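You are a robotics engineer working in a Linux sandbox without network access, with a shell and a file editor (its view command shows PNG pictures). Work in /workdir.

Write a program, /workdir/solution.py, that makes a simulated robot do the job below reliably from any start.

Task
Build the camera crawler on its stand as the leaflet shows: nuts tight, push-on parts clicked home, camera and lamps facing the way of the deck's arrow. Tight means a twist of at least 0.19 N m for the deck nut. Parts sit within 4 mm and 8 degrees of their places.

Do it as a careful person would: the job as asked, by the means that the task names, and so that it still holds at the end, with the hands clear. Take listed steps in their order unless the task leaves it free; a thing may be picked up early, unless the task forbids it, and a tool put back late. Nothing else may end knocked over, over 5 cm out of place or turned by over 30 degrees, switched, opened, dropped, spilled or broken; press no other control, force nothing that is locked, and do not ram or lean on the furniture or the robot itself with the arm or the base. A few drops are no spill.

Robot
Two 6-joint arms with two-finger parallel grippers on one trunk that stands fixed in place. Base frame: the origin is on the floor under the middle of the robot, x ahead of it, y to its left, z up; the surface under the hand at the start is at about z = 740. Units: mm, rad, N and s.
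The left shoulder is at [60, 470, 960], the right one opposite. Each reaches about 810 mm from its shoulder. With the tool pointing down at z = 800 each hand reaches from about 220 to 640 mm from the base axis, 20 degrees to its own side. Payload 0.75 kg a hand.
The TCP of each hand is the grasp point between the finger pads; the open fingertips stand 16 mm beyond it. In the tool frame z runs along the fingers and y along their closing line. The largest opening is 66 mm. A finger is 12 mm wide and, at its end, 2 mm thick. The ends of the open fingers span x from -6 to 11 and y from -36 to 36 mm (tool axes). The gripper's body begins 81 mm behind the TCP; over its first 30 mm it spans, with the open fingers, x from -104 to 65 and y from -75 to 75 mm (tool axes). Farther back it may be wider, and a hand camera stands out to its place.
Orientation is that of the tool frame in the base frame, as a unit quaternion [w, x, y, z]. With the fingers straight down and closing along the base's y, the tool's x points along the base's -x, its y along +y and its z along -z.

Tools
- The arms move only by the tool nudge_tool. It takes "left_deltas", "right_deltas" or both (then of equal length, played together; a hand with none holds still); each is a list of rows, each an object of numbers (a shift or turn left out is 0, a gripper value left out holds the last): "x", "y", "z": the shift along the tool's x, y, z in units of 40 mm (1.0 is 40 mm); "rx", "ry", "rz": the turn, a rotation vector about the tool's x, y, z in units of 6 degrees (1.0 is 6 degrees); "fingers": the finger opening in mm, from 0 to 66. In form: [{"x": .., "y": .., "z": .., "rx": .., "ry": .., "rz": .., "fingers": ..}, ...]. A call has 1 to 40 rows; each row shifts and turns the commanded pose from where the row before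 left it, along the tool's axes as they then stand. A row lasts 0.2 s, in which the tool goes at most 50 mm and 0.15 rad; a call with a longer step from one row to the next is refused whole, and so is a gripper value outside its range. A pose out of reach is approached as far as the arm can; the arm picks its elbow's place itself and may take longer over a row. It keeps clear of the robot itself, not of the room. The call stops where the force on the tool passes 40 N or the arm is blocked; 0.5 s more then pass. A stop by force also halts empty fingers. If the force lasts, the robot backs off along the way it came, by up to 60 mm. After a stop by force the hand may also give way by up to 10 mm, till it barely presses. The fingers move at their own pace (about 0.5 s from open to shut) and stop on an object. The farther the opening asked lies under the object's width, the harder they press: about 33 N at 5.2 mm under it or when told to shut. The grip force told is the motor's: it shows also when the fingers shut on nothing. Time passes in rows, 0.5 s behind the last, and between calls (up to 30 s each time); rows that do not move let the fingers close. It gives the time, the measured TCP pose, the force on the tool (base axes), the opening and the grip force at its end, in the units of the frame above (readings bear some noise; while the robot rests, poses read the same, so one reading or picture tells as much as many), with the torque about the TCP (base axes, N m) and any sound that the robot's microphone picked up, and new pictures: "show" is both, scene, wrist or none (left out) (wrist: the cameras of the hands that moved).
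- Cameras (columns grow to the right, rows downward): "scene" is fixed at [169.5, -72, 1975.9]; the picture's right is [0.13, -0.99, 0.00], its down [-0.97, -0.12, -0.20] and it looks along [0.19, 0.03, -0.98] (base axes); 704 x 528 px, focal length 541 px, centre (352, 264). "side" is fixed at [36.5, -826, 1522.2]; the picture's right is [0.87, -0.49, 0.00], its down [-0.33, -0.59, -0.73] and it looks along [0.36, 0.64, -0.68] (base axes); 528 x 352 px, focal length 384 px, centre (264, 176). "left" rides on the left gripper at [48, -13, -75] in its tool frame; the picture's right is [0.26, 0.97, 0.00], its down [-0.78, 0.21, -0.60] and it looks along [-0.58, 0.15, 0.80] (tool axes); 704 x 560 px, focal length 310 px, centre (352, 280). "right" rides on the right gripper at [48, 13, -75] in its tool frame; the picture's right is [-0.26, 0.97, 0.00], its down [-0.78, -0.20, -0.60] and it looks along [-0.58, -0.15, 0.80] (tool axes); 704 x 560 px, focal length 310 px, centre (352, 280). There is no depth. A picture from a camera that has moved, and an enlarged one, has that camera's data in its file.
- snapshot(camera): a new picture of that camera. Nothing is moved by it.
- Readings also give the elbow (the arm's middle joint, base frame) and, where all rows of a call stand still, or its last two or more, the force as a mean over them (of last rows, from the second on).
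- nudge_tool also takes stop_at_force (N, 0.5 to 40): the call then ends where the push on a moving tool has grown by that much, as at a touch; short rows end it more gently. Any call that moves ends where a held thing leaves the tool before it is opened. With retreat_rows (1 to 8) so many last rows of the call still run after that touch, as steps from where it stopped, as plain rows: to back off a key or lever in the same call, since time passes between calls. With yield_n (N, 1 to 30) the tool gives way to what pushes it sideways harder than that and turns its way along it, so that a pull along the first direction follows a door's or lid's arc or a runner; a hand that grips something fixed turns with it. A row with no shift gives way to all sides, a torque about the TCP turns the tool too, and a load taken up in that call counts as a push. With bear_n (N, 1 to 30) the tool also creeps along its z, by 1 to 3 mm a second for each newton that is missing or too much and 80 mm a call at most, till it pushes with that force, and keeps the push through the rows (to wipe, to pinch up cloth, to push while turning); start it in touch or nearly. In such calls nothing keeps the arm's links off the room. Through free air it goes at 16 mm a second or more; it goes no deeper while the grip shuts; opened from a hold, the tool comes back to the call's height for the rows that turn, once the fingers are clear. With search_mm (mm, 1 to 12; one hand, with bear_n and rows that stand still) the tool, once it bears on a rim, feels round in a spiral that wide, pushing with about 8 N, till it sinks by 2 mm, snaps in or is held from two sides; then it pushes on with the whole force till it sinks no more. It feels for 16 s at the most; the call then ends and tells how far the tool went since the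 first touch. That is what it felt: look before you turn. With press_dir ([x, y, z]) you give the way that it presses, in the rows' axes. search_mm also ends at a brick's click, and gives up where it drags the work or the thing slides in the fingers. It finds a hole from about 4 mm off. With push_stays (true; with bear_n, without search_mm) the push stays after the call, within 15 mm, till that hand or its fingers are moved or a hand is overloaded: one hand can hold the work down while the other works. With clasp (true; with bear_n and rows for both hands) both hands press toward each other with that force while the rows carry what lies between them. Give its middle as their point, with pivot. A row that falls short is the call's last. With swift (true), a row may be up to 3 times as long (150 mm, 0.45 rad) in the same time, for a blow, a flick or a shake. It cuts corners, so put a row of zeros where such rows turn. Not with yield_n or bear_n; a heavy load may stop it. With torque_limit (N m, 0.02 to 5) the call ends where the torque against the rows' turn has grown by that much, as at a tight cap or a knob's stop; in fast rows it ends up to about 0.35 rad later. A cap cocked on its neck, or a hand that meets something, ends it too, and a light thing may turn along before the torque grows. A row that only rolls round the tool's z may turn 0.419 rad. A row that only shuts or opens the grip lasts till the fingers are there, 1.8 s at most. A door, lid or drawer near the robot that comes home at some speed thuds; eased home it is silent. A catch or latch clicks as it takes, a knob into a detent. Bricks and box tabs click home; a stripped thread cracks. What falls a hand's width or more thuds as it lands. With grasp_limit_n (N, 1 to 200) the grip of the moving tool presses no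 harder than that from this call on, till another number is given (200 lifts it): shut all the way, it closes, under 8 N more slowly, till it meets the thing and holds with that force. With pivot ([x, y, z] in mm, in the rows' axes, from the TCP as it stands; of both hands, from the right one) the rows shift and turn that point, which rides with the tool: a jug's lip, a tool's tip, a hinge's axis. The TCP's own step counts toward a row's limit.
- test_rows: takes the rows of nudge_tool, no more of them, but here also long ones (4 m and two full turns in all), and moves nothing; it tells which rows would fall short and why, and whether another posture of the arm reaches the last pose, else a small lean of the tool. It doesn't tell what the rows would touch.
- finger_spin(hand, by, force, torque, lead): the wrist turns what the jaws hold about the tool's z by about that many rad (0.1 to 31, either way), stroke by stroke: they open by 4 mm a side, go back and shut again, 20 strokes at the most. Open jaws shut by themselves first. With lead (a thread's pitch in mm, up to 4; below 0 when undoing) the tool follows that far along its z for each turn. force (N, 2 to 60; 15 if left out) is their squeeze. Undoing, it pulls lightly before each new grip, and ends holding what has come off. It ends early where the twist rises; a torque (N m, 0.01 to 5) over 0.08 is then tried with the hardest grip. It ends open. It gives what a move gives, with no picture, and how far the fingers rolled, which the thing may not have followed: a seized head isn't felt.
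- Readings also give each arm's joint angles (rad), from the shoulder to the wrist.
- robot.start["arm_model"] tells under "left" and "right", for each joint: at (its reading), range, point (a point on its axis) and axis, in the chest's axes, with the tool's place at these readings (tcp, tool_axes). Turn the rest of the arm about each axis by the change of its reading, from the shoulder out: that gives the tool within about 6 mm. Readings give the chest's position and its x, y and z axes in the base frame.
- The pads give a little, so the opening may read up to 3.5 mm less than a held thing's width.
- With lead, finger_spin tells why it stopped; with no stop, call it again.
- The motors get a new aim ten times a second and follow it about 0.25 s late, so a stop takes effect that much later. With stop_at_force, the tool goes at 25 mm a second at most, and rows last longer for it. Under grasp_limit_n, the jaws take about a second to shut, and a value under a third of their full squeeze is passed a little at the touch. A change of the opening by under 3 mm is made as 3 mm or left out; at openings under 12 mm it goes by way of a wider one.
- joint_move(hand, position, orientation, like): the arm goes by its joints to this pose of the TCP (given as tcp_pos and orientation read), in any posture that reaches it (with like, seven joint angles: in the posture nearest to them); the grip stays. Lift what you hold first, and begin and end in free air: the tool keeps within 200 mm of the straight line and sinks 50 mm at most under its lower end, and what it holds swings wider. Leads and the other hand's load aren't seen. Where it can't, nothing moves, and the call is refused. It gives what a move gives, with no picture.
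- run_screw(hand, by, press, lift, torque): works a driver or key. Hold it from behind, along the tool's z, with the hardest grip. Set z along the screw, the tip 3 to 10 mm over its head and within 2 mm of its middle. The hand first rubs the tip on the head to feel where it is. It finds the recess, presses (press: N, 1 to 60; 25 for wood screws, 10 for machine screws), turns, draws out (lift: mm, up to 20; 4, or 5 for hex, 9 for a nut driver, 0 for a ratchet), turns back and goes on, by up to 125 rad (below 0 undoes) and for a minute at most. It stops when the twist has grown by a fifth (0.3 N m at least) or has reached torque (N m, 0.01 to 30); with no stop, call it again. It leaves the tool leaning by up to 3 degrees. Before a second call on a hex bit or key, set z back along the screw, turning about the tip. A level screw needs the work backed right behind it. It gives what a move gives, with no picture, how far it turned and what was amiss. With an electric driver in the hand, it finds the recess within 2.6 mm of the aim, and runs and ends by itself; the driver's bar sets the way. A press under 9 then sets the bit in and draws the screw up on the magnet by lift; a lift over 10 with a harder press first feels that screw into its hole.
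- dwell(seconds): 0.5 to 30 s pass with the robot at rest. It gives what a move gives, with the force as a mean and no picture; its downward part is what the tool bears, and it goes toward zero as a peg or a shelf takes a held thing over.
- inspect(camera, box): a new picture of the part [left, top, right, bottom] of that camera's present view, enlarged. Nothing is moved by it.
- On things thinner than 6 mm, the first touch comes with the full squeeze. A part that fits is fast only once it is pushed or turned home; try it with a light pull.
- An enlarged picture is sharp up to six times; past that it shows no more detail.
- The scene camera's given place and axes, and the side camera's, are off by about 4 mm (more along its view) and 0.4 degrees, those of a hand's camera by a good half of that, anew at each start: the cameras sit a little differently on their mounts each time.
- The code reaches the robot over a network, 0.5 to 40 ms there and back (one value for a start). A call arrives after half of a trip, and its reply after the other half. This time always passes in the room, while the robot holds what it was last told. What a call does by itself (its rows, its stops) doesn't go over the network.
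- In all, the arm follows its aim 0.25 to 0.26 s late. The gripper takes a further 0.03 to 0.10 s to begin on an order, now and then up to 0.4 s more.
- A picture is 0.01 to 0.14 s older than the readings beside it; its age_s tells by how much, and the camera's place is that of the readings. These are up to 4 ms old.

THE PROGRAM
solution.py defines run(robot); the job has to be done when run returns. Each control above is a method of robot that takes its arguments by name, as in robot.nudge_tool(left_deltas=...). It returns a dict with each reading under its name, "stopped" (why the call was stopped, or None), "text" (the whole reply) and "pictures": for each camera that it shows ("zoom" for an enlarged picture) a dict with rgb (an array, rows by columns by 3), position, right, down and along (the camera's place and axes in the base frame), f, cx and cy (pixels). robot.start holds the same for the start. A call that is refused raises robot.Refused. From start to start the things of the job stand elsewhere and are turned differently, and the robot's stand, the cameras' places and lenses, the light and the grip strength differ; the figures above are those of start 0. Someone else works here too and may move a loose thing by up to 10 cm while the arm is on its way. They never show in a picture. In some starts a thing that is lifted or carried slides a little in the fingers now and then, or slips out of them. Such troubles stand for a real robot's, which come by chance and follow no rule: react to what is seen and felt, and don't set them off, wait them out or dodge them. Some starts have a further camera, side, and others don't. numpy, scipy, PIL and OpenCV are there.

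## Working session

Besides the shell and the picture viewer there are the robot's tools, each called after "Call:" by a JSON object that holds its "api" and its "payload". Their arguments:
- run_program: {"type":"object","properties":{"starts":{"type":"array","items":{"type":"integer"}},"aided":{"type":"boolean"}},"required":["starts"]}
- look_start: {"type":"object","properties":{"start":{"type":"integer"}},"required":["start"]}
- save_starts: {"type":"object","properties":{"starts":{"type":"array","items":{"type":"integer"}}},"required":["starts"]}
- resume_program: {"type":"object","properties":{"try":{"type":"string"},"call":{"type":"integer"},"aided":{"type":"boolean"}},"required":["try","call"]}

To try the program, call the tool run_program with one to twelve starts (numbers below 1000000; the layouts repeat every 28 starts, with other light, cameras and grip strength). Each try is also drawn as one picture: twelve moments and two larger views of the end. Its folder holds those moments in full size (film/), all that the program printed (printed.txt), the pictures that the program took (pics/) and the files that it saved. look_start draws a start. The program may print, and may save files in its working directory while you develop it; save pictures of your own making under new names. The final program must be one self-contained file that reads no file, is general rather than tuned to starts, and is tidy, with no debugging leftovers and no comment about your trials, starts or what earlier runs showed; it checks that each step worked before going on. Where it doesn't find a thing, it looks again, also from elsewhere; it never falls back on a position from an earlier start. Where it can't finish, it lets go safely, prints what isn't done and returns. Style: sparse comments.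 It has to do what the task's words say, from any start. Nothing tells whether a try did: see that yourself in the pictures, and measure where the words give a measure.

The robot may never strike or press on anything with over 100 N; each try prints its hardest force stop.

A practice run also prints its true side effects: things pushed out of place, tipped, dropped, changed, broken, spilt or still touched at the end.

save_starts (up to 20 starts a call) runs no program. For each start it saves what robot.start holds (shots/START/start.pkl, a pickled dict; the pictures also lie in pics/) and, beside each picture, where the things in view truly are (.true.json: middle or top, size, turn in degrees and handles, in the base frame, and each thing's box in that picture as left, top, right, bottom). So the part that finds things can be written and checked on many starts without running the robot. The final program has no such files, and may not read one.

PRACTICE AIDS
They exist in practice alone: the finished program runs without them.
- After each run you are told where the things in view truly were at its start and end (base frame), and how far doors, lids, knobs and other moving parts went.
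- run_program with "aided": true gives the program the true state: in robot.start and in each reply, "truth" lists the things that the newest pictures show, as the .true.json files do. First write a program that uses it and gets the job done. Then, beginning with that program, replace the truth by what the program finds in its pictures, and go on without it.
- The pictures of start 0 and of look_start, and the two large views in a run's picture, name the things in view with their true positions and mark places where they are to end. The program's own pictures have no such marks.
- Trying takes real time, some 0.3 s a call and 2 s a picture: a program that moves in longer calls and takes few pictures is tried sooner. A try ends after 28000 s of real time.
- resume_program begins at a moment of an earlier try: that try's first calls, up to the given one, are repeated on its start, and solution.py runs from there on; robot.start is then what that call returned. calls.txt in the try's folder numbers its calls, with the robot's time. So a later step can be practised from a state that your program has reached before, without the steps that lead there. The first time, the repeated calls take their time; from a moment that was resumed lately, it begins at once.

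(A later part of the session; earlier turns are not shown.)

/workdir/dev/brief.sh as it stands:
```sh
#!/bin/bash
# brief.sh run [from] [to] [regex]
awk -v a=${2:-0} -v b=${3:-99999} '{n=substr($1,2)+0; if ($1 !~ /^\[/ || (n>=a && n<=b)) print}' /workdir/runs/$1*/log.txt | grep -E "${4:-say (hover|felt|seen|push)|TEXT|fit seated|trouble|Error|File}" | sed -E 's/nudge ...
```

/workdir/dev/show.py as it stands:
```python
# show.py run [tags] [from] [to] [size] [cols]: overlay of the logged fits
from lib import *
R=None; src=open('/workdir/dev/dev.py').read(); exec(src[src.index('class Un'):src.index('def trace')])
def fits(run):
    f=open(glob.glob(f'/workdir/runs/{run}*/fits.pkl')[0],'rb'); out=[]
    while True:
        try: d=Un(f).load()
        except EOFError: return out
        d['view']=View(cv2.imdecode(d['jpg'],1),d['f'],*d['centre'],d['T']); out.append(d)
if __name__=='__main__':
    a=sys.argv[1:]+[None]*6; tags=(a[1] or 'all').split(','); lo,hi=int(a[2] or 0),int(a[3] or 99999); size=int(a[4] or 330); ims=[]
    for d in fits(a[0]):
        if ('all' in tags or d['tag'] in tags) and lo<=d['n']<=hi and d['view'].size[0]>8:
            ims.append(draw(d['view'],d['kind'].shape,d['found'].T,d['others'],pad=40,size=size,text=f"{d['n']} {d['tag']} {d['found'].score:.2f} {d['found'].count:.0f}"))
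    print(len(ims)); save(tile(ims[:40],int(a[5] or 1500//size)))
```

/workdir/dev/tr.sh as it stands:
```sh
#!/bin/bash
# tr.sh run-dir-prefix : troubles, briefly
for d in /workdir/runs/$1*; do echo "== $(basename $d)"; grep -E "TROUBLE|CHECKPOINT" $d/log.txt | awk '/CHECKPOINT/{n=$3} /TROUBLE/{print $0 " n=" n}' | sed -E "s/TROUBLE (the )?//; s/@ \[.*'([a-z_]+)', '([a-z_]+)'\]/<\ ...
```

```bash
cd /workdir/dev; ./tr.sh 037; ./brief.sh 037_start1008 280 560 "pinch|fit look|fit held|TROUBLE|truth" 200 | head -70
```

```text
== 037_start1008
[255] wheel unit is not where it was <take.approach>  n=2;[327] wheel unit is askew in the fingers <fit_next.take>  n=3;[363] wheel unit is askew in the fingers <fit_next.take>  n=3;[399] wheel unit is askew in the fingers <fit_next.take>  n=3;[442] wheel unit is askew in the fingers <fit_next.take>  n=3;[475] wheel unit is askew in the fingers <fit_next.take>  n=3;[509] wheel unit is askew in the fingers <fit_next.take>  n=3;[543] wheel unit is askew in the fingers <fit_next.take>  n=3;[974] deck nut can't be got at <take.approach>  n=10;[1001] deck nut can't be got at <take.approach>  n=10;[1230] lamp can't be got at <take.approach>  n=13;[1303] crawler is not where it was <fit_next.insert>  n=13;[1398] lamp can't be got at <take.approach>  n=14;[1424] lamp can't be got at <take.approach>  n=14;[1448] lamp can't be got at <take.approach>  n=14;[1485] lamp can't be got at <take.approach>  n=14;[1508] lamp can't be got at <take.approach>  n=14;[1530] lamp can't be got at <take.approach>  n=14;[1556] lamp can't be got at <take.approach>  n=14;[1590] lamp can't be got at <take.approach>  n=14;[1616] lamp can't be got at <take.approach>  n=14;
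== 037_start1009

== 037_start1010
[70] lamp is not where it was <take.approach>  n=0;[315] left arm was stopped: the force on the tool passed its limit at 40 N (the readings are from after the st;[527] wheel unit can't be got at <take.approach>  n=2;[648] wheel unit is askew in the fingers <fit_next.take>  n=4;[1190] fingers met something <take.pinch>  n=13;[1213] fingers met something <take.pinch>  n=13;[1236] fingers met something <take.pinch>  n=13;[1540] right arm was stopped: the held thing left the tool <follow.send>  n=18;[1569] grip missed <take.pinch>  n=18;[1603] grip missed <take.pinch>  n=18;[1648] grip missed <take.pinch>  n=18;[1675] roll bar can't be got at <take.approach>  n=18;[1723] roll bar is not where it was <take.approach>  n=18;[1749] fingers met something <take.pinch>  n=18;[1809] roll bar is not where it was <take.approach>  n=18;[1848] roll bar is not where it was <take.approach>  n=18;
== 037_start1011
[278] grip missed <take.pinch>  n=1;[641] crawler is not where it was <fit_next.insert>  n=8;[674] grip missed <take.pinch>  n=8;[693] deck nut is not where it was <take.approach>  n=8;[741] deck nut is not where it was <take.approach>  n=8;[758] deck nut is not where it was <take.approach>  n=8;[775] deck nut is not where it was <take.approach>  n=8;[958] deck nut is not where it was <take.approach>  n=10;[977] deck nut is not where it was <take.approach>  n=10;[998] deck nut is not where it was <take.approach>  n=10;[1045] deck nut is not where it was <take.approach>  n=10;[1062] deck nut is not where it was <take.approach>  n=10;[1079] deck nut is not where it was <take.approach>  n=10;[1096] deck nut is not where it was <take.approach>  n=10;[1123] deck nut is not where it was <take.approach>  n=10;[1183] deck nut is not where it was <take.approach>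  n=10;
== 037_start1012
[301] wheel unit is held the wrong way round <insert.check_hold>  n=2;[540] grip missed <take.pinch>  n=7;[670] deck nut is not home <advance.finish>  n=10;[719] neither hand can get there <tighten.handiest>  n=10;[732] neither hand can get there <tighten.handiest>  n=10;[760] neither hand can get there <tighten.handiest>  n=10;[773] neither hand can get there <tighten.handiest>  n=10;[786] neither hand can get there <tighten.handiest>  n=10;[799] neither hand can get there <tighten.handiest>  n=10;[827] neither hand can get there <tighten.handiest>  n=10;[840] neither hand can get there <tighten.handiest>  n=10;
== 037_start1013
[337] fingers met something <take.pinch>  n=0;[360] fingers met something <take.pinch>  n=0;[525] crawler is not where it was <finish.look_at_seat>  n=3;[572] crawler is not where it was <finish.look_at_seat>  n=3;[596] crawler is not where it was <finish.look_at_seat>  n=3;[620] crawler is not where it was <finish.look_at_seat>  n=3;[644] crawler is not where it was <finish.look_at_seat>  n=3;[668] crawler is not where it was <finish.look_at_seat>  n=3;[692] crawler is not where it was <finish.look_at_seat>  n=3;[716] crawler is not where it was <finish.look_at_seat>  n=3;[740] crawler is not where it was <finish.look_at_seat>  n=3;
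== 037_start1014
[121] lamp can't be got at <take.approach>  n=0;[202] fingers met something <drag.pinch>  n=0;[451] fingers met something <take.pinch>  n=4;[476] grip missed <take.pinch>  n=4;[887] neither hand can get there <tighten.handiest>  n=11;[906] neither hand can get there <tighten.handiest>  n=11;[925] neither hand can get there <tighten.handiest>  n=11;[952] neither hand can get there <tighten.handiest>  n=11;[971] neither hand can get there <tighten.handiest>  n=11;[990] neither hand can get there <tighten.handiest>  n=11;[1009] neither hand can get there <tighten.handiest>  n=11;[1036] neither hand can get there <tighten.handiest>  n=11;[1055] neither hand can get there <tighten.handiest>  n=11;
[281] pinch 33.50 34.00 [ 0.1 0.1 -0.7 0.3 -0. -0.2]
[284] fit held wheel unit 0.66 167 [ 0.1 -0.5 -2.7 0.5 2.2 0.1]
[286] fit held wheel unit 0.70 169 [ 0.1 -0.2 0.1 0.4 0.1 0.2]
[291] fit held wheel unit 0.75 169 [-0. -0.1 0.1 0.3 0.1 0.1]
[302] fit held wheel unit 0.75 147 [ 0.4 0.1 -0.5 -0.1 0.5 0.1]
[310] truth [('stand', 358.0, -68.0, -108.0, 0, [740.0, 796.0]), ('chassis', 359.0, -68.0, -108.0, 0, [786.0, 847.0]), ('unit', 422.0, -6.0, 72.0, 0, [772.0, 848.0])] model [417. -8.7 810.8] -108
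[312] fit look wheel unit 0.58 204 [ 0.9 -0.8 -5.7 -1.1 4.5 0.5]
[314] fit look wheel unit 0.61 178 [ 1.8 -1.4 -1. -2.1 0.2 -0.6]
[324] pinch 24.50 20.60 [-1.4 -1.1 -1.2 -0.4 0.4 -0.4]
[327] fit held wheel unit 0.32 207 [ 0.4 0.3 -1.6 -1. 1.7 -1. ]
[327] TROUBLE the wheel unit is askew in the fingers @ ['advance', 'fit_next', 'take'] 
[329] fit held wheel unit 0.32 206 [-0.2 0. -0.5 -0.2 2.4 0. ]
[331] fit held wheel unit 0.31 206 [ 0.1 -0. 0.1 -0. 0.1 -0. ]
[350] fit look wheel unit 0.58 237 [ 7.8 -2.9 -8.2 1.8 -0.9 0.8]
[352] fit look wheel unit 0.55 240 [-0.9 -0.1 -0.3 -0. 0.4 -0.2]
[360] pinch 23.80 20.60 [ 1.1 0.1 0.7 -0. -0.4 -0.1]
[363] fit held wheel unit 0.52 185 [-0.1 0.6 -4.3 -0.9 -1.2 -0.6]
[363] TROUBLE the wheel unit is askew in the fingers @ ['advance', 'fit_next', 'take'] 
[365] fit held wheel unit 0.53 184 [-0. 0.1 -0.1 0. -0.2 -0.1]
[367] fit held wheel unit 0.49 182 [-0.2 0. -0.1 -0.1 -0.7 -0. ]
[388] fit look wheel unit 0.58 260 [ 1.3 -1. 0.6 -0.2 -0.2 -0.8]
[396] pinch 23.80 20.60 [ 0.7 0.1 1.8 -0.1 -0. 0.2]
[399] fit held wheel unit 0.54 156 [ 0.7 0.4 -2.6 -0.6 -2.2 -1.1]
[399] TROUBLE the wheel unit is askew in the fingers @ ['advance', 'fit_next', 'take'] 
[401] fit held wheel unit 0.54 157 [ 0.1 0. -0.1 0. 0.2 -0. ]
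[403] fit held wheel unit 0.50 160 [-0.6 0. -0.2 -0.2 -2.1 0. ]
[425] truth [('stand', 358.0, -68.0, -108.0, 0, [740.0, 796.0]), ('chassis', 359.0, -68.0, -108.0, 0, [786.0, 847.0]), ('unit', 422.0, -6.0, 72.0, 0, [772.0, 848.0])] model [417.2 -8. 810.8] -108
[429] truth [('stand', 358.0, -68.0, -108.0, 0, [740.0, 796.0]), ('chassis', 359.0, -68.0, -108.0, 0, [786.0, 847.0]), ('unit', 296.0, -130.0, -108.0, 0, [772.0, 848.0])] model [ 292. -131.3 810.3] 72
[431] fit look wheel unit 0.59 239 [ 0. 0.6 1. -0.5 0.3 -0. ]
[439] pinch 23.80 20.60 [ 1.4 0.3 1.6 -0.2 -0.5 -0.2]
[442] fit held wheel unit 0.57 175 [-0.1 0.3 -2.2 -0.6 0.2 -1.3]
[442] TROUBLE the wheel unit is askew in the fingers @ ['advance', 'fit_next', 'take'] 
[444] fit held wheel unit 0.54 175 [ 0.1 0. -0. 0. 0.3 -0.1]
[446] fit held wheel unit 0.57 175 [ 0. 0. -0.1 -0. -0. -0. ]
[465] fit look wheel unit 0.57 243 [ 1. -1.1 -1.2 -2.2 -1.2 -2.8]
[472] pinch 23.80 20.60 [ 0.3 -0.1 1.5 -0.1 0.1 0.1]
[475] fit held wheel unit 0.51 191 [ 0.2 0.5 -2.3 -1. 1.6 -0.6]
[475] TROUBLE the wheel unit is askew in the fingers @ ['advance', 'fit_next', 'take'] 
[477] fit held wheel unit 0.52 191 [ 0. 0.1 -0. 0. 0.6 -0.2]
[479] fit held wheel unit 0.48 186 [ 0.1 0.1 0.2 -0. 0.4 -0.1]
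[499] fit look wheel unit 0.55 257 [ 1.8 -2.3 -0.1 -0.3 -0.2 -2.1]
[506] pinch 23.80 20.60 [ 0. -0.4 2.2 0. -0.1 -0. ]
[509] fit held wheel unit 0.54 162 [ 1.2 0.4 -2.4 -0.7 1.7 -1.4]
[509] TROUBLE the wheel unit is askew in the fingers @ ['advance', 'fit_next', 'take'] 
[511] fit held wheel unit 0.50 158 [ 0.3 0. 0.3 0. 1.9 -0.1]
[513] fit held wheel unit 0.54 160 [-0.3 0. -0.4 -0. -2.1 0. ]
[532] fit look wheel unit 0.58 239 [ 4.8 -0.1 0.7 -0.4 0.5 1.1]
[540] pinch 23.80 20.60 [ 0.4 0.1 1.3 -0.2 -0.2 -0.1]
[543] fit held wheel unit 0.54 167 [ 0.3 0.1 -3. -0.3 4.3 -0.9]
[543] TROUBLE the wheel unit is askew in the fingers @ ['advance', 'fit_next', 'take'] 
[545] fit held wheel unit 0.53 166 [ 0. 0. 0. -0. 0.1 -0.1]
[547] fit held wheel unit 0.62 167 [-0.1 0.1 -0.2 -0.1 -0.7 -0.2]
```

```bash
cd /workdir/dev; cat dev.py | head -150; ls /workdir/runs/037_start1008
```

```text
# ---------------------------------------------------------------- dev harness
import pickle, time, traceback, os, json
np.set_printoptions(precision=2, suppress=True, linewidth=220)
class Counted:
    def __init__(s, robot, n=0): s.truth = None; s.r, s.n, s.start, s.Refused, s.clock = robot, n, robot.start, robot.Refused, 0
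    def __getattr__(s, name):
        def call(**kw):
            s.n += 1; r = getattr(s.r, name)(**kw); s.clock = r.get("clock", s.clock); s.truth = r.get("truth") or s.truth
            odd = [l for l in r["text"].split("\n") if l and not l.startswith(("left_", "right_", "chest", "clock", "stops so far", "picture", "Picture", "truth")) and "joints allow" not in l]
            if odd and name not in ("inspect", "snapshot"): say("TEXT", name, " | ".join(odd).replace("(the readings are from after the stop)", "").replace("; the commanded pose is now the measured one", " CMD=MEAS")[:600])
            return r
        return call
R = None; LOG = open("log.txt", "w", buffering=1); T0 = time.time(); FITS = open("fits.pkl", "wb")
def say(*a): print(f"[{R.n}]", *[f"{x:.2f}" if isinstance(x, (float, np.floating)) else x for x in a], file=LOG)
def mmdeg(g): return np.r_[g[:3], g[3:] / DEG].round(1)
class Pk(pickle.Pickler):
    def persistent_id(s, o):
        if o is R: return ("robot", 0)
        if isinstance(o, Kind): return ("kind", KINDS.index(o))
        if isinstance(o, Shape): return ("shape", [k.shape for k in KINDS].index(o)) if any(k.shape is o for k in KINDS) else ("finger", round(2 * np.abs(o.lo[0][1] + 0.5)) if False else round(2 * (-o.hi[0][1] + 0.5)))
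        if isinstance(o, type) and o.__name__ in ("Thing", "Seat", "Arm", "Job", "View", "Fit", "Option"): return ("cls", o.__name__)
class Un(pickle.Unpickler):
    def persistent_load(s, p):
        a, b = p
        return R if a == "robot" else KINDS[b] if a == "kind" else KINDS[b].shape if a == "shape" else finger_shape(b) if a == "finger" else globals()[b]
def trace(what, *a):
    if what == "nudge":
        arm = a[0]; say("  nudge", arm.side[0], a[1], a[2] or "", arm.pose[:3, 3].round(1), "F", arm.force, "w", arm.width, "bias", (arm.bias * 1e3).round(0)) if VERBOSE else None
    elif what == "fit":
        tag, view, thing, found = a[:4]
        say("fit", tag, thing.kind.name, found.score, round(found.count), mmdeg(a[4] if len(a) > 4 else gap(thing.T, found.T)), "at", found.T[:3, 3].round(1), thing.votes.round(1) if len(thing.votes) > 1 else "")
        Pk(FITS).dump(dict(n=R.n, tag=tag, kind=thing.kind, before=thing.T, found=found, T=view.T, f=view.f, centre=view.centre, others=JOB.around(view, thing if thing is not JOB.station else JOB.stand),
                           jpg=cv2.imencode(".jpg", view.rgb if view.rgb.shape[1] < 800 else view.rgb[:8, :8], [1, 95])[1])); FITS.flush()
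    elif what == "checkpoint":
        for t in a[0].loose + a[0].seats: t.relief = None
        with open(f"ck{R.n}.pkl", "wb") as f: Pk(f).dump(a[0])
        say("CHECKPOINT", sum(s.filled for s in a[0].seats), f"clock {R.clock:.1f} real {time.time() - T0:.0f} cpu {time.process_time():.0f}")
    elif what == "survey": say("survey", [(t.kind.name[:4], t.middle.round().tolist()) for t in a[1].loose])
    elif what == "reach": say("  reach", a[0], mmdeg(a[1])) if VERBOSE else None
    elif what == "lower": say("  lower", a[0], mmdeg(a[1]), a[2])
    elif what == "drag": say("  drag", mmdeg(a[0]), *a[1:])
    elif what == "pinch": say("pinch", a[0], a[1], mmdeg(a[2]))
    elif what == "hover": a[0].hover = a[1:3]; trace("checkpoint", a[0])
    elif what == "truth":
        if "truth" in R.start:
            t = R.snapshot(camera="scene").get("truth", [])
            t = t["things"] if isinstance(t, dict) else t
            say("truth", [(x["name"].split()[-1], *x["centre"][:2], x["yaw"], x["tilt"], x["foot_top_z"]) for x in t if "centre" in x and (norm(np.array(x["centre"])[:2] - a[0].middle[:2]) < 12 and x["name"] in NAME and NAME[x["name"]] is a[0].kind or "chassis" in x["name"] or "stand" in x["name"])], "model", a[0].middle.round(1), round(heading(a[0].T)))
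    elif what == "relative":
        if R.truth:
            t = R.truth["things"] if isinstance(R.truth, dict) else R.truth
            near = lambda thing: min([np.array(x["centre"]) - thing.middle for x in t if NAME.get(x["name"]) is thing.kind], key=norm, default=None)
            e1, e2 = near(a[0]), near(a[1].base)
            if e1 is not None and e2 is not None: say("RELERR", a[0].kind.name, (e1 - e2).round(1), "tool", ((e1 - e2) @ next(x for x in JOB.arms if x.load).pose[:3, :3]).round(1), "base", e2.round(1))
    elif what == "trouble": say("TROUBLE", a[0], "@", [x.name for x in traceback.extract_tb(a[0].__traceback__)][1:], "" if isinstance(a[0], Trouble) else traceback.format_exc())
    elif what == "station": say("station", a[0][:2, 3], heading(a[0]), a[1], a[2])
    else: say(what, *a)
NAME={'work stand':STAND,'crawler chassis':CHASSIS,'crawler deck':DECK,'drive wheel unit':WHEEL,'battery pack':BATTERY,'crawler bumper':BUMPER,'radio receiver':RECEIVER,'mast camera':CAMERA,'deck nut':NUT,'roll bar':BAR}
VERBOSE = False; RESUME = None; EXPERIMENT = None
def run(robot):
    global R, JOB
    global RESUME
    if RESUME and not RESUME[1]:
        cks = [(abs(float(l.split("clock ")[1].split()[0]) - robot.start["clock"]), int(l[1:l.index("]")])) for l in open(f"/workdir/runs/{RESUME[0]}/log.txt") if "CHECKPOINT" in l]
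        RESUME = RESUME[0], min(cks)[1]
    R = Counted(robot, RESUME[1] if RESUME else 0)
    try:
        JOB = Un(open(f"/workdir/runs/{RESUME[0]}/ck{RESUME[1]}.pkl", "rb")).load() if RESUME else Job(R)
        if RESUME and RESUME[0] < '035':
            JOB.calibrated = JOB.laid_out = True; JOB.ghosts = []; JOB.shunned = Bench(JOB.arms).shunned
        if RESUME and RESUME[0] < '036':
            JOB.tows = 0
            for a in JOB.arms: a.sag = np.array([0, -0.022, -0.012, 0, 0, 0]) if a.adrift else a.bias
            for t in JOB.loose + JOB.seats:
                if t.kind is LAMP: t.votes = np.array([t.votes[0], 0, t.votes[1], 0])
        (EXPERIMENT or Job.build)(JOB)
    except Exception:
        say(traceback.format_exc()); print(traceback.format_exc()[-300:])
    if not EXPERIMENT: JOB.stand_down()
    import resource
    print("rss", resource.getrusage(0).ru_maxrss // 1024, "done", sum(s.done for s in JOB.seats), "calls", R.n, f"real {time.time() - T0:.0f} cpu {time.process_time():.0f}", "filled", sum(s.filled for s in JOB.seats))
calls.txt
ck1040.pkl
ck1047.pkl
ck1141.pkl
ck1142.pkl
ck1166.pkl
ck1175.pkl
ck1176.pkl
ck119.pkl
ck1206.pkl
ck1221.pkl
ck1222.pkl
ck1273.pkl
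ck1351.pkl
ck1364.pkl
ck1365.pkl
ck1389.pkl
ck141.pkl
ck1467.pkl
ck1472.pkl
ck1575.pkl
ck1580.pkl
ck177.pkl
ck202.pkl
ck210.pkl
ck214.pkl
ck240.pkl
ck249.pkl
ck253.pkl
ck297.pkl
ck306.pkl
ck310.pkl
ck425.pkl
ck429.pkl
ck46.pkl
ck569.pkl
ck573.pkl
ck597.pkl
ck605.pkl
ck609.pkl
ck634.pkl
ck659.pkl
ck668.pkl
ck672.pkl
ck69.pkl
ck700.pkl
ck707.pkl
ck711.pkl
ck738.pkl
ck745.pkl
ck749.pkl
ck779.pkl
ck785.pkl
ck789.pkl
ck817.pkl
ck828.pkl
ck832.pkl
ck855.pkl
ck862.pkl
ck96.pkl
ck961.pkl
ck962.pkl
film
film.png
fits.pkl
log.txt
pics
printed.txt
solution.py
```

```bash
cd /workdir/dev; ./brief.sh 037_start1008 962 1040 "pinch|fit |TROUBLE|truth|survey" 260 | head -40; echo; ./brief.sh 037_start1008 1222 1430 "pinch|fit |TROUBLE|survey" 200 | grep -v "fit stays" | head -70
```

```text
[962] truth [('stand', 358.0, -68.0, -108.0, 0, [740.0, 796.0]), ('chassis', 358.0, -69.0, -109.0, 0, [786.0, 847.0]), ('nut', 342.0, -116.0, 47.0, 0, [834.0, 859.0])] model [ 339.3 -119.6 846.6] -108
[964] fit look deck nut 0.75 77 [ 2. 0.7 -5.3 0.4 0.7 0.1]
[966] fit look deck nut 0.45 79 [-4.2 -0.2 5.3 -0.3 -0.8 -0. ]
[968] fit look deck nut 0.76 77 [ 4.1 0.3 -4.9 0.4 0.6 -0.1]
[970] fit look deck nut 0.45 78 [-4.6 -0. 4.8 -0.5 -0.7 0.1]
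[972] fit look deck nut 0.75 78 [ 4.6 0. -5. 0.5 0.7 -0.1]
[974] fit look deck nut 0.46 78 [-4.3 -0.2 5. -0.4 -0.5 -0. ]
[974] TROUBLE the deck nut can't be got at @ ['advance', 'fit_next', 'take', 'approach'] 
[989] fit stays deck 0.68 626 [-1.5 2.8 -2. -0.2 0. -1.2]
[989] fit stays receiver 0.56 130 [ 0.3 -0.3 0.5 -0.3 -0.4 -0. ]
[989] fit stays lamp 0.71 107 [ 0. -0.7 -1.7 0. 0.1 -0.3]
[989] fit stays lamp 0.50 88 [ 0.5 -0.9 -0.5 -1. -1.1 -0.1]
[989] fit stays mast camera 0.74 210 [-1.4 1.1 -2.5 -0.9 0.1 -0.9]
[989] fit stays roll bar 0.70 175 [ 0.1 -0.9 0.8 -0.6 0.2 -0.2]
[989] fit stays roll bar 0.59 171 [ 0.1 -1.1 0.3 -0.4 0.1 -0. ]
[989] fit stays antenna 0.73 51 [ 0.2 -1.4 0.3 -1.1 0.5 -0. ]
[989] fit stays antenna 0.72 38 [ 0.2 -1.3 0.2 -1. 0.5 -0. ]
[989] survey [('leaf', [742.0, -6.0, 877.0]), ('part', [440.0, -347.0, 755.0]), ('boar', [429.0, 305.0, 748.0]), ('stan', [355.0, -72.0, 768.0]), ('rece', [309.0, 340.0, 761.0]), ('lamp', [531.0, -547.0, 752.0]), ('lamp', [538.0, -336.0, 760.0]), ('mast', [358
[991] fit look deck nut 0.76 77 [ 2.1 0.8 -4.8 0.4 0.6 -0.1]
[993] fit look deck nut 0.49 77 [-3.4 0.2 4.8 -0.5 -0.6 0. ]
[995] fit look deck nut 0.75 77 [ 3.3 -0.6 -4.9 0.5 0.7 -0.1]
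[997] fit look deck nut 0.48 79 [-4.3 -0.1 4.9 -0.5 -0.9 0. ]
[999] fit look deck nut 0.76 78 [ 4.1 0.1 -4.7 0.5 0.4 0.1]
[1001] fit look deck nut 0.47 78 [-4.3 -0.1 4.7 -0.5 -0.3 0. ]
[1001] TROUBLE the deck nut can't be got at @ ['advance', 'fit_next', 'take', 'approach'] 
[1016] fit stays deck 0.67 626 [-1.5 2.8 -2. -0.2 0. -1.2]
[1016] fit stays receiver 0.56 130 [ 0.3 -0.3 0.5 -0.3 -0.4 -0. ]
[1016] fit stays lamp 0.71 107 [ 0. -0.7 -1.7 0. 0.1 -0.3]
[1016] fit stays lamp 0.50 88 [ 0.5 -0.9 -0.4 -1. -1.1 -0.1]
[1016] fit stays mast camera 0.74 210 [-1.4 1.1 -2.5 -1. 0.1 -0.9]
[1016] fit stays roll bar 0.69 175 [ 0.1 -0.9 0.8 -0.6 0.2 -0.2]
[1016] fit stays roll bar 0.58 171 [ 0.1 -1.1 0.3 -0.4 0.1 -0.1]
[1016] fit stays antenna 0.73 52 [ 0.2 -1.4 0.3 -1.1 0.5 -0. ]
[1016] fit stays antenna 0.72 38 [ 0.2 -1.3 0.2 -1. 0.5 -0. ]
[1016] survey [('leaf', [742.0, -6.0, 877.0]), ('part', [440.0, -347.0, 755.0]), ('boar', [429.0, 305.0, 748.0]), ('stan', [355.0, -72.0, 768.0]), ('rece', [309.0, 340.0, 761.0]), ('lamp', [531.0, -547.0, 752.0]), ('lamp', [538.0, -336.0, 760.0]), ('mast', [35
[1018] fit look deck nut 0.45 76 [-2.5 -1.2 -0.1 0.1 -0. 0.1]
[1025] pinch 22.00 24.60 [ 0.5 0.2 1. 0.4 -0.4 0. ]
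[1028] fit held deck nut 0.72 63 [-3.4 -0.6 8. 0.7 1. 0. ]
[1030] fit held deck nut 0.64 62 [ 0. -0.2 0.2 0.2 0.2 0.1]
[1031] fit base deck 0.46 364 [ 0.1 0.8 0.3 0.2 0.1 -1. ]

[1224] fit look lamp 0.73 75 [ 3.2 -0.3 -4.9 1.1 0.4 -0.2]
[1226] fit look lamp 0.68 82 [ 0.4 8.1 -4.9 1.6 0.5 0. ]
[1228] fit look lamp 0.69 123 [-1.2 -1.5 -0. -1.4 0. -0.8]
[1230] fit look lamp 0.72 101 [ 1.5 0.9 -0.3 0.1 -0.2 0.1]
[1230] TROUBLE the lamp can't be got at @ ['advance', 'fit_next', 'take', 'approach'] 
[1245] survey [('leaf', [742.0, -6.0, 877.0]), ('part', [440.0, -347.0, 755.0]), ('boar', [429.0, 305.0, 748.0]), ('stan', [354.0, -72.0, 768.0]), ('lamp', [538.0, -336.0, 760.0]), ('roll', [460.0, -4
[1247] fit look lamp 0.61 83 [ 3. 0.4 -5.1 1.5 1. 0.1]
[1249] fit look lamp 0.14 103 [ 1.8 2.1 0.2 -0.1 -0.1 -0.8]
[1251] fit look lamp 0.15 103 [ 2.1 2. 0.2 -0.1 -0.1 -0.7]
[1253] fit look lamp 0.47 76 [ 1.6 -1.8 0.2 -0.2 -0.2 -0.6]
[1260] pinch 26.60 24 [-0.3 -0.1 1.9 0.1 -0.1 0.2]
[1263] fit held lamp 0.17 56 [-0.8 -0.1 -1.1 -0.3 -0.4 0.6]
[1264] fit heldfar lamp 0.31 55 [ 4.8 -0.1 9. -0.3 17.3 0.6]
[1266] fit held lamp 0.31 48 [-3.3 0.3 3.6 -0.2 -4. 0.5]
[1275] fit look lamp 0.36 67 [ 0.9 1.6 0. -0. 0. 0.3]
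[1277] fit look lamp 0.38 77 [-0.6 -3.6 0.1 -0.2 0.1 0.2]
[1279] fit look lamp 0.81 67 [-0.3 -0. -0. -0.1 0.2 -0. ]
[1281] fit look lamp 0.60 73 [-1.6 -2.2 1. -2. 1.2 0. ]
[1283] fit look lamp 0.49 68 [ 1.4 1.2 4.1 0.7 -1.4 -0.1]
[1291] pinch 22.70 24 [ 0.2 -0.4 0.4 -0. 0.1 -0.2]
[1294] fit held lamp 0.54 64 [-0.3 -0.2 5.2 0. 1.4 0.1]
[1296] fit held lamp 0.53 63 [-0.2 0.2 0. -0.3 -0.3 0.1]
[1297] fit base deck 0.37 341 [ 1.2 0.5 0.2 -0. 0.1 -0.1]
[1299] fit held lamp 0.57 63 [ 0.1 -0. -0.2 0.1 0.1 0. ]
[1300] fit base deck 0.40 315 [ 1.1 0.5 0.3 0.1 0. -0.2]
[1302] fit held lamp 0.56 62 [ 0.2 0. -0.1 -0. 0.5 0.2]
[1303] fit base deck 0.39 369 [ 1.4 0.3 0.1 -0. 0.1 -0.2]
[1303] TROUBLE the crawler is not where it was @ ['advance', 'fit_next', 'insert'] 
[1305] fit held lamp 0.57 62 [-0.6 0. -0.2 -0.1 -1.9 -0. ]
[1307] fit held lamp 0.56 63 [ 0.4 -0.1 3. 0.2 1.3 -0.1]
[1324] survey [('leaf', [742.0, -6.0, 877.0]), ('part', [440.0, -347.0, 755.0]), ('boar', [429.0, 305.0, 748.0]), ('stan', [354.0, -72.0, 768.0]), ('lamp', [538.0, -336.0, 760.0]), ('roll', [460.0, -4
[1326] fit look lamp 0.82 74 [-1.9 -0.9 -4.7 0.8 0.6 0.1]
[1328] fit look lamp 0.83 72 [ 0.1 -0. 0.1 -0.1 0.1 -0.1]
[1336] pinch 26.60 29 [-1.1 0.2 -1. 0.7 0.3 0.1]
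[1339] fit held lamp 0.70 50 [-0.3 -0.7 -1.9 0.2 -0.1 -0.1]
[1341] fit held lamp 0.68 50 [-0.1 -0. 3.8 -0.1 -2. 0. ]
[1342] fit base deck 0.49 265 [ 1.6 -0.3 0.4 -0.1 0.1 -0.2]
[1347] fit held lamp 0.57 47 [-0.1 -0.1 0.1 -0. -0.1 -0.2]
[1348] fit base deck 0.49 181 [ 0.3 -0.2 0.1 -0. 0. -0. ]
[1356] fit held lamp 0.64 51 [ 0. -0. 0.1 -0. 0.2 -0.2]
[1367] fit look lamp 0.37 72 [ 2. -1.6 -0.1 -0. -0. -1.1]
[1369] fit look lamp 0.30 82 [-0.7 1.4 2. 0.6 -0.2 -0.9]
[1371] fit look lamp 0.44 80 [ 1.1 -0.8 0. -0. -0.2 0.7]
[1378] pinch 35.30 36 [ 1.2 -0.3 0.6 0.2 -0.4 -0.3]
[1381] fit held lamp 0.48 58 [ 1.8 -0. 2.1 0.1 -2.6 -0.3]
[1383] fit held lamp 0.60 51 [-0.2 -0.1 -0.1 0. -1. -0.2]
[1391] fit look lamp 0.80 78 [-2.2 3.6 -4.6 -0. 1.4 -5.8]
[1393] fit look lamp 0.69 120 [ 1.9 -0.6 -1.1 0.8 -1.7 -0.1]
[1395] fit look lamp 0.45 103 [-1.1 -1.8 5.1 -0.3 -0.8 -1.7]
[1398] fit look lamp 0.68 79 [-1.4 1.8 -4.4 0.3 1.2 2.1]
[1398] TROUBLE the lamp can't be got at @ ['advance', 'fit_next', 'take', 'approach'] 
[1413] survey [('leaf', [742.0, -6.0, 877.0]), ('part', [440.0, -347.0, 755.0]), ('boar', [429.0, 305.0, 748.0]), ('stan', [356.0, -73.0, 768.0]), ('roll', [460.0, -459.0, 797.0]), ('roll', [461.0, -4
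[1415] fit look lamp 0.77 75 [ 2.2 -1.5 -4.5 0.3 1.2 0.3]
[1417] fit look lamp 0.71 126 [ 2.6 -1.8 -2.5 1.6 -0.3 0. ]
[1419] fit look lamp 0.69 118 [ 0.4 1. 1.2 -0.3 0.4 -0.4]
[1421] fit look lamp 0.45 103 [-1.5 -1.8 4.9 -0.3 -0.7 -1.6]
[1424] fit look lamp 0.73 81 [-1.2 2.5 -4.6 0.8 1.3 1.5]
[1424] TROUBLE the lamp can't be got at @ ['advance', 'fit_next', 'take', 'approach'] 
```

```bash
cd /workdir/dev; python3 show.py 037_start1008 look 960 1460 250 6
```

```text
46
```

View /workdir/pics/m.png

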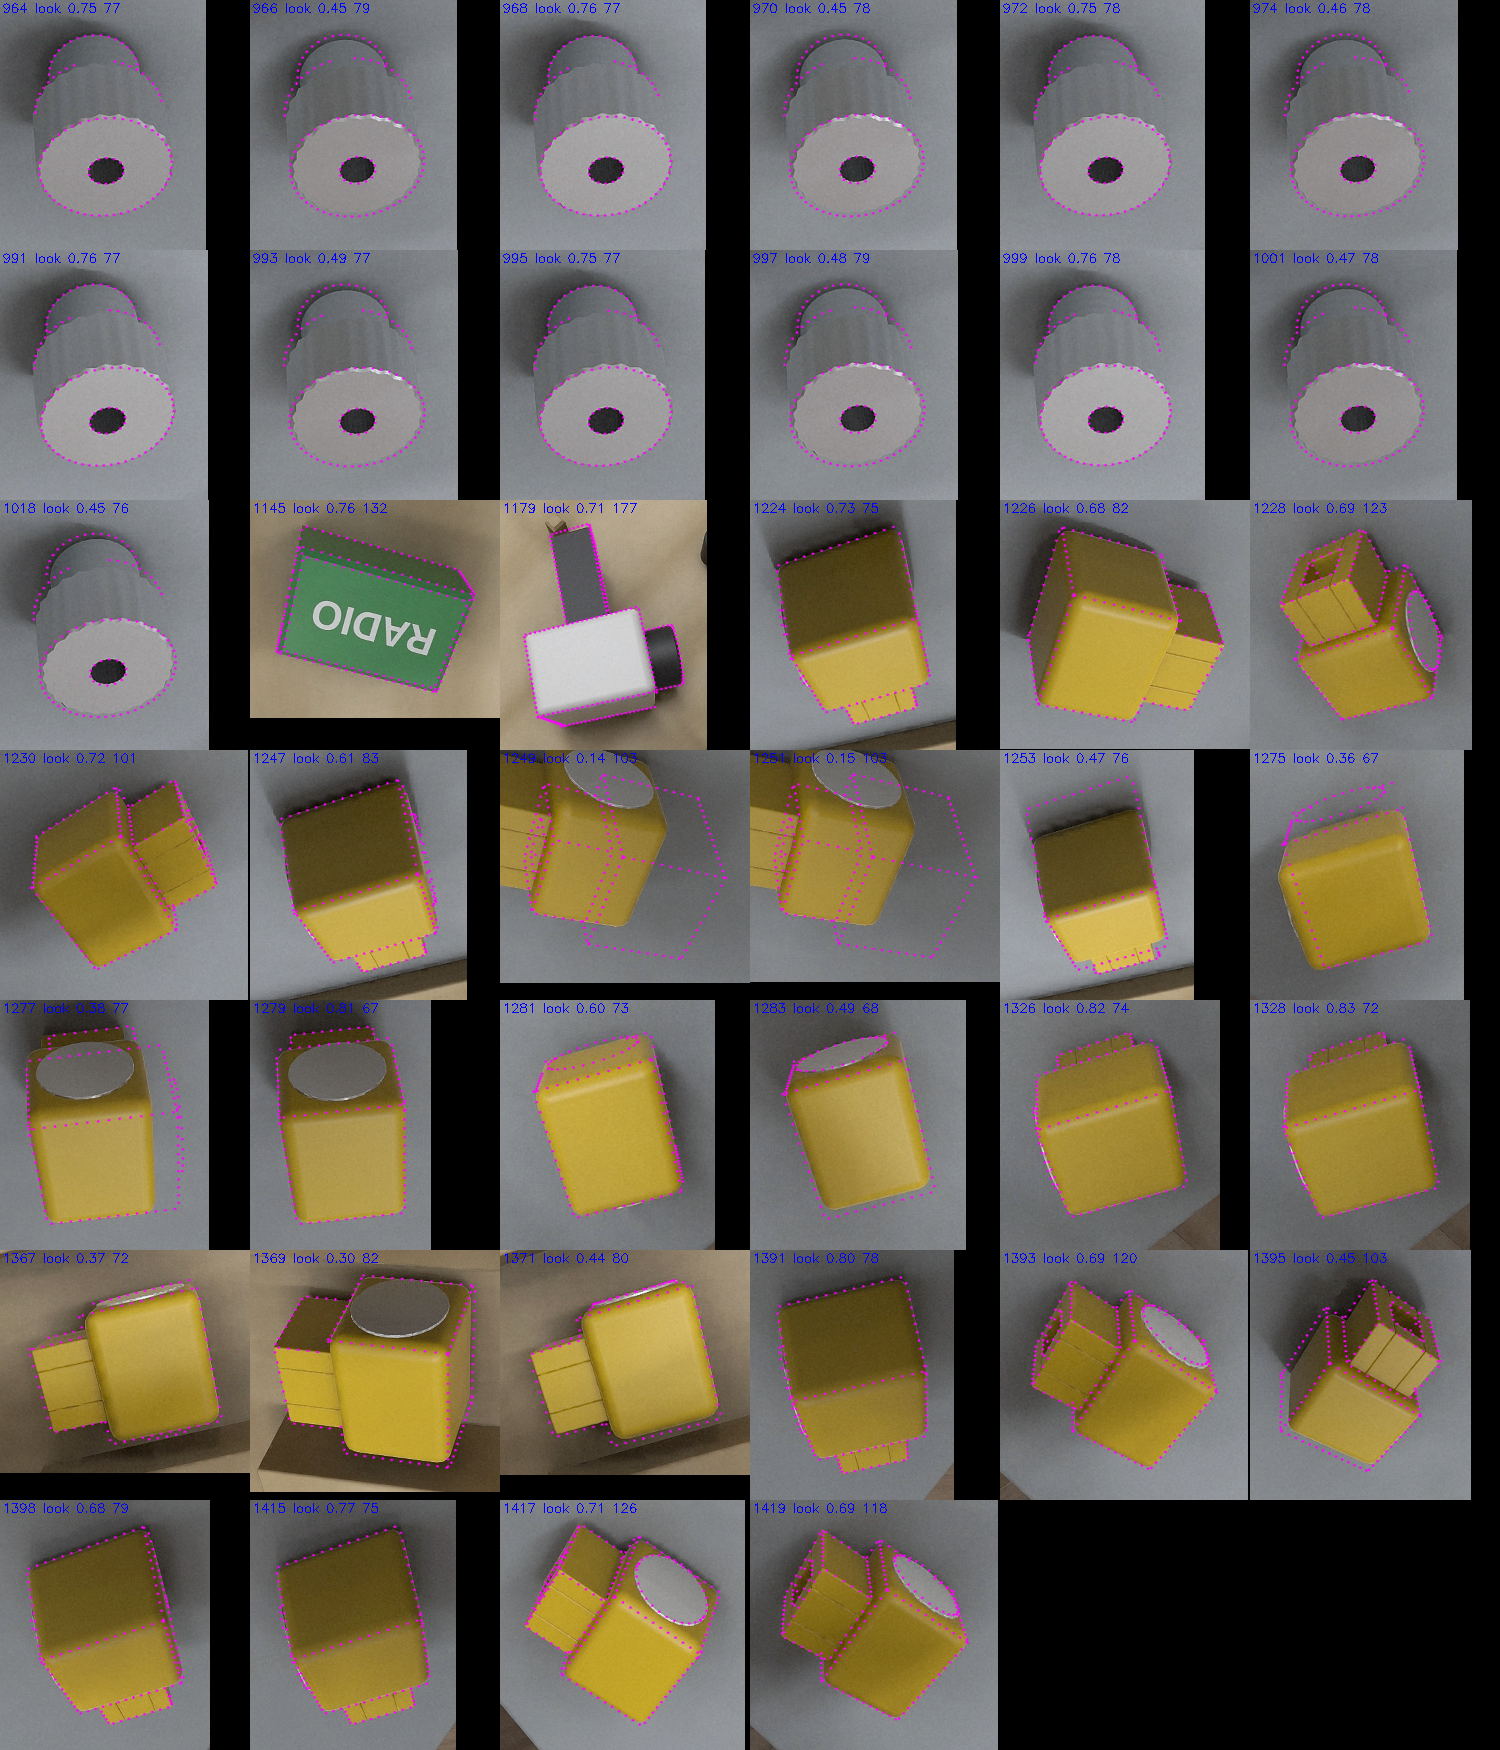

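```bash
cd /workdir/dev; cat lib.py | head -40; cat t30.py; grep -h "calibrate\|fingers" /workdir/runs/037_start1008/log.txt | cut -c1-200; grep -A5 "calibrate" /workdir/runs/037_start1008/log.txt | tail -7 | cut -c1-200; cat p3_kin.py
```

```text
from util import *
import time,pickle,sys
def trace(*a): pass
def use(*ps):
    for p in ps: f=glob.glob(f'/workdir/dev/p{p}_*.py')[0]; exec(compile(open(f).read(),f,'exec'),globals())
use(*sorted(os.path.basename(f)[1] for f in glob.glob('/workdir/dev/p[1-9]_*.py')))
NAME={'work stand':STAND,'crawler chassis':CHASSIS,'crawler deck':DECK,'drive wheel unit':WHEEL,'battery pack':BATTERY,'crawler bumper':BUMPER,'radio receiver':RECEIVER,'mast camera':CAMERA,'deck nut':NUT,'roll bar':BAR}
def scene(s):
    d=sorted(glob.glob(f'/workdir/runs/*_start{s}/truth.json'))[0][:-11]; w=load(d+'/pics/002_scene.png'); g=white_balance(View.of(w))
    tiles=[View.of(load(f)) for f in sorted(glob.glob(d+'/pics/*zoom.png'))]
    return mosaic(View.of(w,g),[t for t in tiles if abs(t.f/tiles[0].f-1)<.01]),json.load(open(d+'/truth.json'))
def pic(v): return dict(rgb=v.rgb,f=v.f,cx=v.centre[0],cy=v.centre[1],position=v.T[:3,3],right=v.T[:3,0],down=v.T[:3,1],along=v.T[:3,2])
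def draw(view,shape,T,others=(),pad=14,size=300,text=None):
    line=outline(view,shape,T,others,3000); uv=view.pixels(apply(T,line.points))
    if not len(uv): return np.zeros((10,10,3),np.uint8)
    lo=np.maximum(uv.min(0)-pad,0).astype(int); hi=np.minimum(uv.max(0)+pad,view.size).astype(int); k=size/max(hi-lo)
    im=cv2.resize(view.rgb[lo[1]:hi[1],lo[0]:hi[0]],None,fx=k,fy=k,interpolation=cv2.INTER_CUBIC)
    im=(255*(np.arange(256)/255)**0.8).astype(np.uint8)[im]
    for p in (uv-lo)*k-0.5: cv2.circle(im,tuple((p*16).astype(int)),10,(255,0,255),-1,cv2.LINE_AA,4)
    if text: cv2.putText(im,text,(2,12),0,.42,(0,0,255),1)
    return im
class A:
    def __init__(s,side): s.side=side; s.offsets=np.zeros(6)
def found(s):
    th=[Thing(KINDS[k],T) for k,T in pickle.load(open(f'/tmp/found{s}.pkl','rb'))]
    d=sorted(glob.glob(f'/workdir/runs/*_start{s}/truth.json'))[0][:-11]; eye=np.array(json.load(open(d+'/pics/002_scene.json'))['position'])
    ter=Terrain([t for t in th if t.kind in FIXTURES])
    for t in th:
        if t.kind not in FIXTURES:
            T=settled(t.kind,t.T,ter,eye); t.flat=T is not None
            if t.flat: t.T=T
    return th
from lib import *
R=None; src=open('/workdir/dev/dev.py').read(); exec(src[src.index('class Un'):src.index('def trace')])
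np.set_printoptions(precision=2, suppress=True, linewidth=200)
def ck(run,n): return Un(open(glob.glob(f'/workdir/runs/{run}*/ck{n}.pkl')[0],'rb')).load()
[30] fingers left 0.86 [ 0.78 -0.03 -2.32  0.    0.01 -0.  ]
[30] calibrate [ 0.97  1.66  0.8   0.61  0.64  2.28  0.44  3.    0.37  0.32 10.96  1.62  0.43] [[  -15.78    -0.03     3.65    49.99     2.51   -41.39]
[30] calibrate [ 1.11  1.69  0.41  0.36  0.27  2.35  0.73  4.13  1.14  1.23 11.73  1.43  1.01  1.3   0.58  0.68  3.28  1.69  0.45  0.43  3.72  1.4 ] [[  -18.95     5.35    -1.23    51.14     3.55   -4
[46] fingers right 0.86 [-1.51 -0.2  -1.58  0.    0.   -0.01]
[46] calibrate [ 1.3   1.71  0.44  0.43  0.28  2.35  0.92  3.64  1.12  1.12 11.67  1.37  1.38  1.04  0.53  0.59  2.92  1.79  0.56  0.44  3.81  1.33  7.73  2.01 57.71 16.72] [[  -21.32     6.42    -1.9
[46] calibrate [ 1.88  1.74  0.5   0.44  0.4   2.36  0.93  3.42  1.23  0.97 11.6   1.38  1.58  1.25  0.49  0.53  2.43  1.76  0.57  0.39  3.68  1.13  2.91  6.27 80.98  2.4   3.98  4.44  2.91  0.92  1.7
[46] calibrate [2.11 1.78 0.43 0.38 0.46 2.43 1.12 1.93 0.8  0.96 2.32 1.56 1.61 1.32 5.85 0.46 2.22 1.83 0.6  0.49 3.79 1.16 2.24 4.7  2.87 1.4  1.59 2.08 3.9  2.97 1.72 1.32] [[  -19.27     6.8     
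[327] TROUBLE the wheel unit is askew in the fingers @ ['advance', 'fit_next', 'take'] 
[363] TROUBLE the wheel unit is askew in the fingers @ ['advance', 'fit_next', 'take'] 
[399] TROUBLE the wheel unit is askew in the fingers @ ['advance', 'fit_next', 'take'] 
[442] TROUBLE the wheel unit is askew in the fingers @ ['advance', 'fit_next', 'take'] 
[475] TROUBLE the wheel unit is askew in the fingers @ ['advance', 'fit_next', 'take'] 
[509] TROUBLE the wheel unit is askew in the fingers @ ['advance', 'fit_next', 'take'] 
[543] TROUBLE the wheel unit is askew in the fingers @ ['advance', 'fit_next', 'take'] 
--
[46] calibrate [2.11 1.78 0.43 0.38 0.46 2.43 1.12 1.93 0.8  0.96 2.32 1.56 1.61 1.32 5.85 0.46 2.22 1.83 0.6  0.49 3.79 1.16 2.24 4.7  2.87 1.4  1.59 2.08 3.9  2.97 1.72 1.32] [[  -19.27     6.8     
 [ -161.61   143.19   -88.94     0.06     0.46    -0.92]
 [   35.03     9.33     1.94  -103.69     3.05   -25.21]
 [   49.34    57.49  -513.48    -1.07     1.67    -0.67]
 [-1438.81 -2727.06 -5993.44     6.58    -1.94    -7.93]]
[46] CHECKPOINT 0 clock 152.2 real 193 cpu 48


# ---------------------------------------------------------------- kinematics

SIDES = {"left": 1, "right": -1}
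UPPER, ELBOW_BEND, FOREARM, HAND = 305.85, 0.19595, 300.0, 199.7
LOWEST = np.array([-3.05, -1.81, 0.035, -3.05, -1.83, -3.05])
HIGHEST = np.array([3.05, 1.22, 3.1, 3.05, 2.19, 3.05])


def shoulder(side):
    return np.array([60.0, 470.0 * SIDES[side], 960.0])


def chain(side, q):
    """The tool's pose and each joint's point and axis; all joints count as the right arm's do."""
    R1 = rot(EZ * q[0])
    elbow = shoulder(side) + R1 @ rot(EY * (q[1] + ELBOW_BEND))[:, 2] * UPPER
    R3 = R1 @ rot(EY * (q[1] + q[2]))
    wrist = elbow + R3[:, 2] * FOREARM
    R5 = R3 @ rot(EZ * q[3]) @ rot(EY * q[4])
    points = np.array([shoulder(side), shoulder(side), elbow, wrist, wrist, wrist])
    axes = np.array([EZ, R1[:, 1], R1[:, 1], R3[:, 2], R5[:, 1], R5[:, 2]])
    return frame(wrist + R5[:, 2] * HAND, R5 @ rot(EZ * q[5])), points, axes


def forward(side, q):
    return chain(side, q)[0]


def jacobian(side, q):
    T, points, axes = chain(side, q)
    return np.c_[np.cross(axes, T[:3, 3] - points), axes].T


def inverse(side, T):
    """Joint angles, elbow up and wrist bent down, for one pose or a stack of them; nan out of reach."""
    w = T[..., :3, 3] - HAND * T[..., :3, 2] - shoulder(side)
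    flat, d = np.hypot(w[..., 0], w[..., 1]), np.linalg.norm(w, axis=-1)
    c = (d ** 2 - UPPER ** 2 - FOREARM ** 2) / (2 * UPPER * FOREARM)
    bend = np.arccos(np.where(np.abs(c) < 1, c, np.nan))
    q0 = np.arctan2(w[..., 1], w[..., 0])
    q1 = np.arctan2(flat, w[..., 2]) - np.arctan2(FOREARM * np.sin(bend), UPPER + FOREARM * np.cos(bend)) - ELBOW_BEND
    q2 = bend + ELBOW_BEND
    s0, c0, s, c = np.sin(q0), np.cos(q0), np.sin(q1 + q2), np.cos(q1 + q2)
    back = np.stack([np.stack(r, -1) for r in ((c0 * c, s0 * c, -s), (-s0, c0, 0 * s), (c0 * s, s0 * s, c))], -2)
    W = back @ T[..., :3, :3]
    return np.stack([q0, q1, q2, np.arctan2(W[..., 1, 2], W[..., 0, 2]), np.arccos(np.clip(W[..., 2, 2], -1, 1)),
                     np.arctan2(W[..., 2, 1], -W[..., 2, 0])], -1)


def row_between(A, B):
    step = inv(A) @ B
    return dict(zip(("x", "y", "z", "rx", "ry", "rz"), map(float, np.r_[step[:3, 3] / 40, rotvec(step) / (6 * DEG)])))
```

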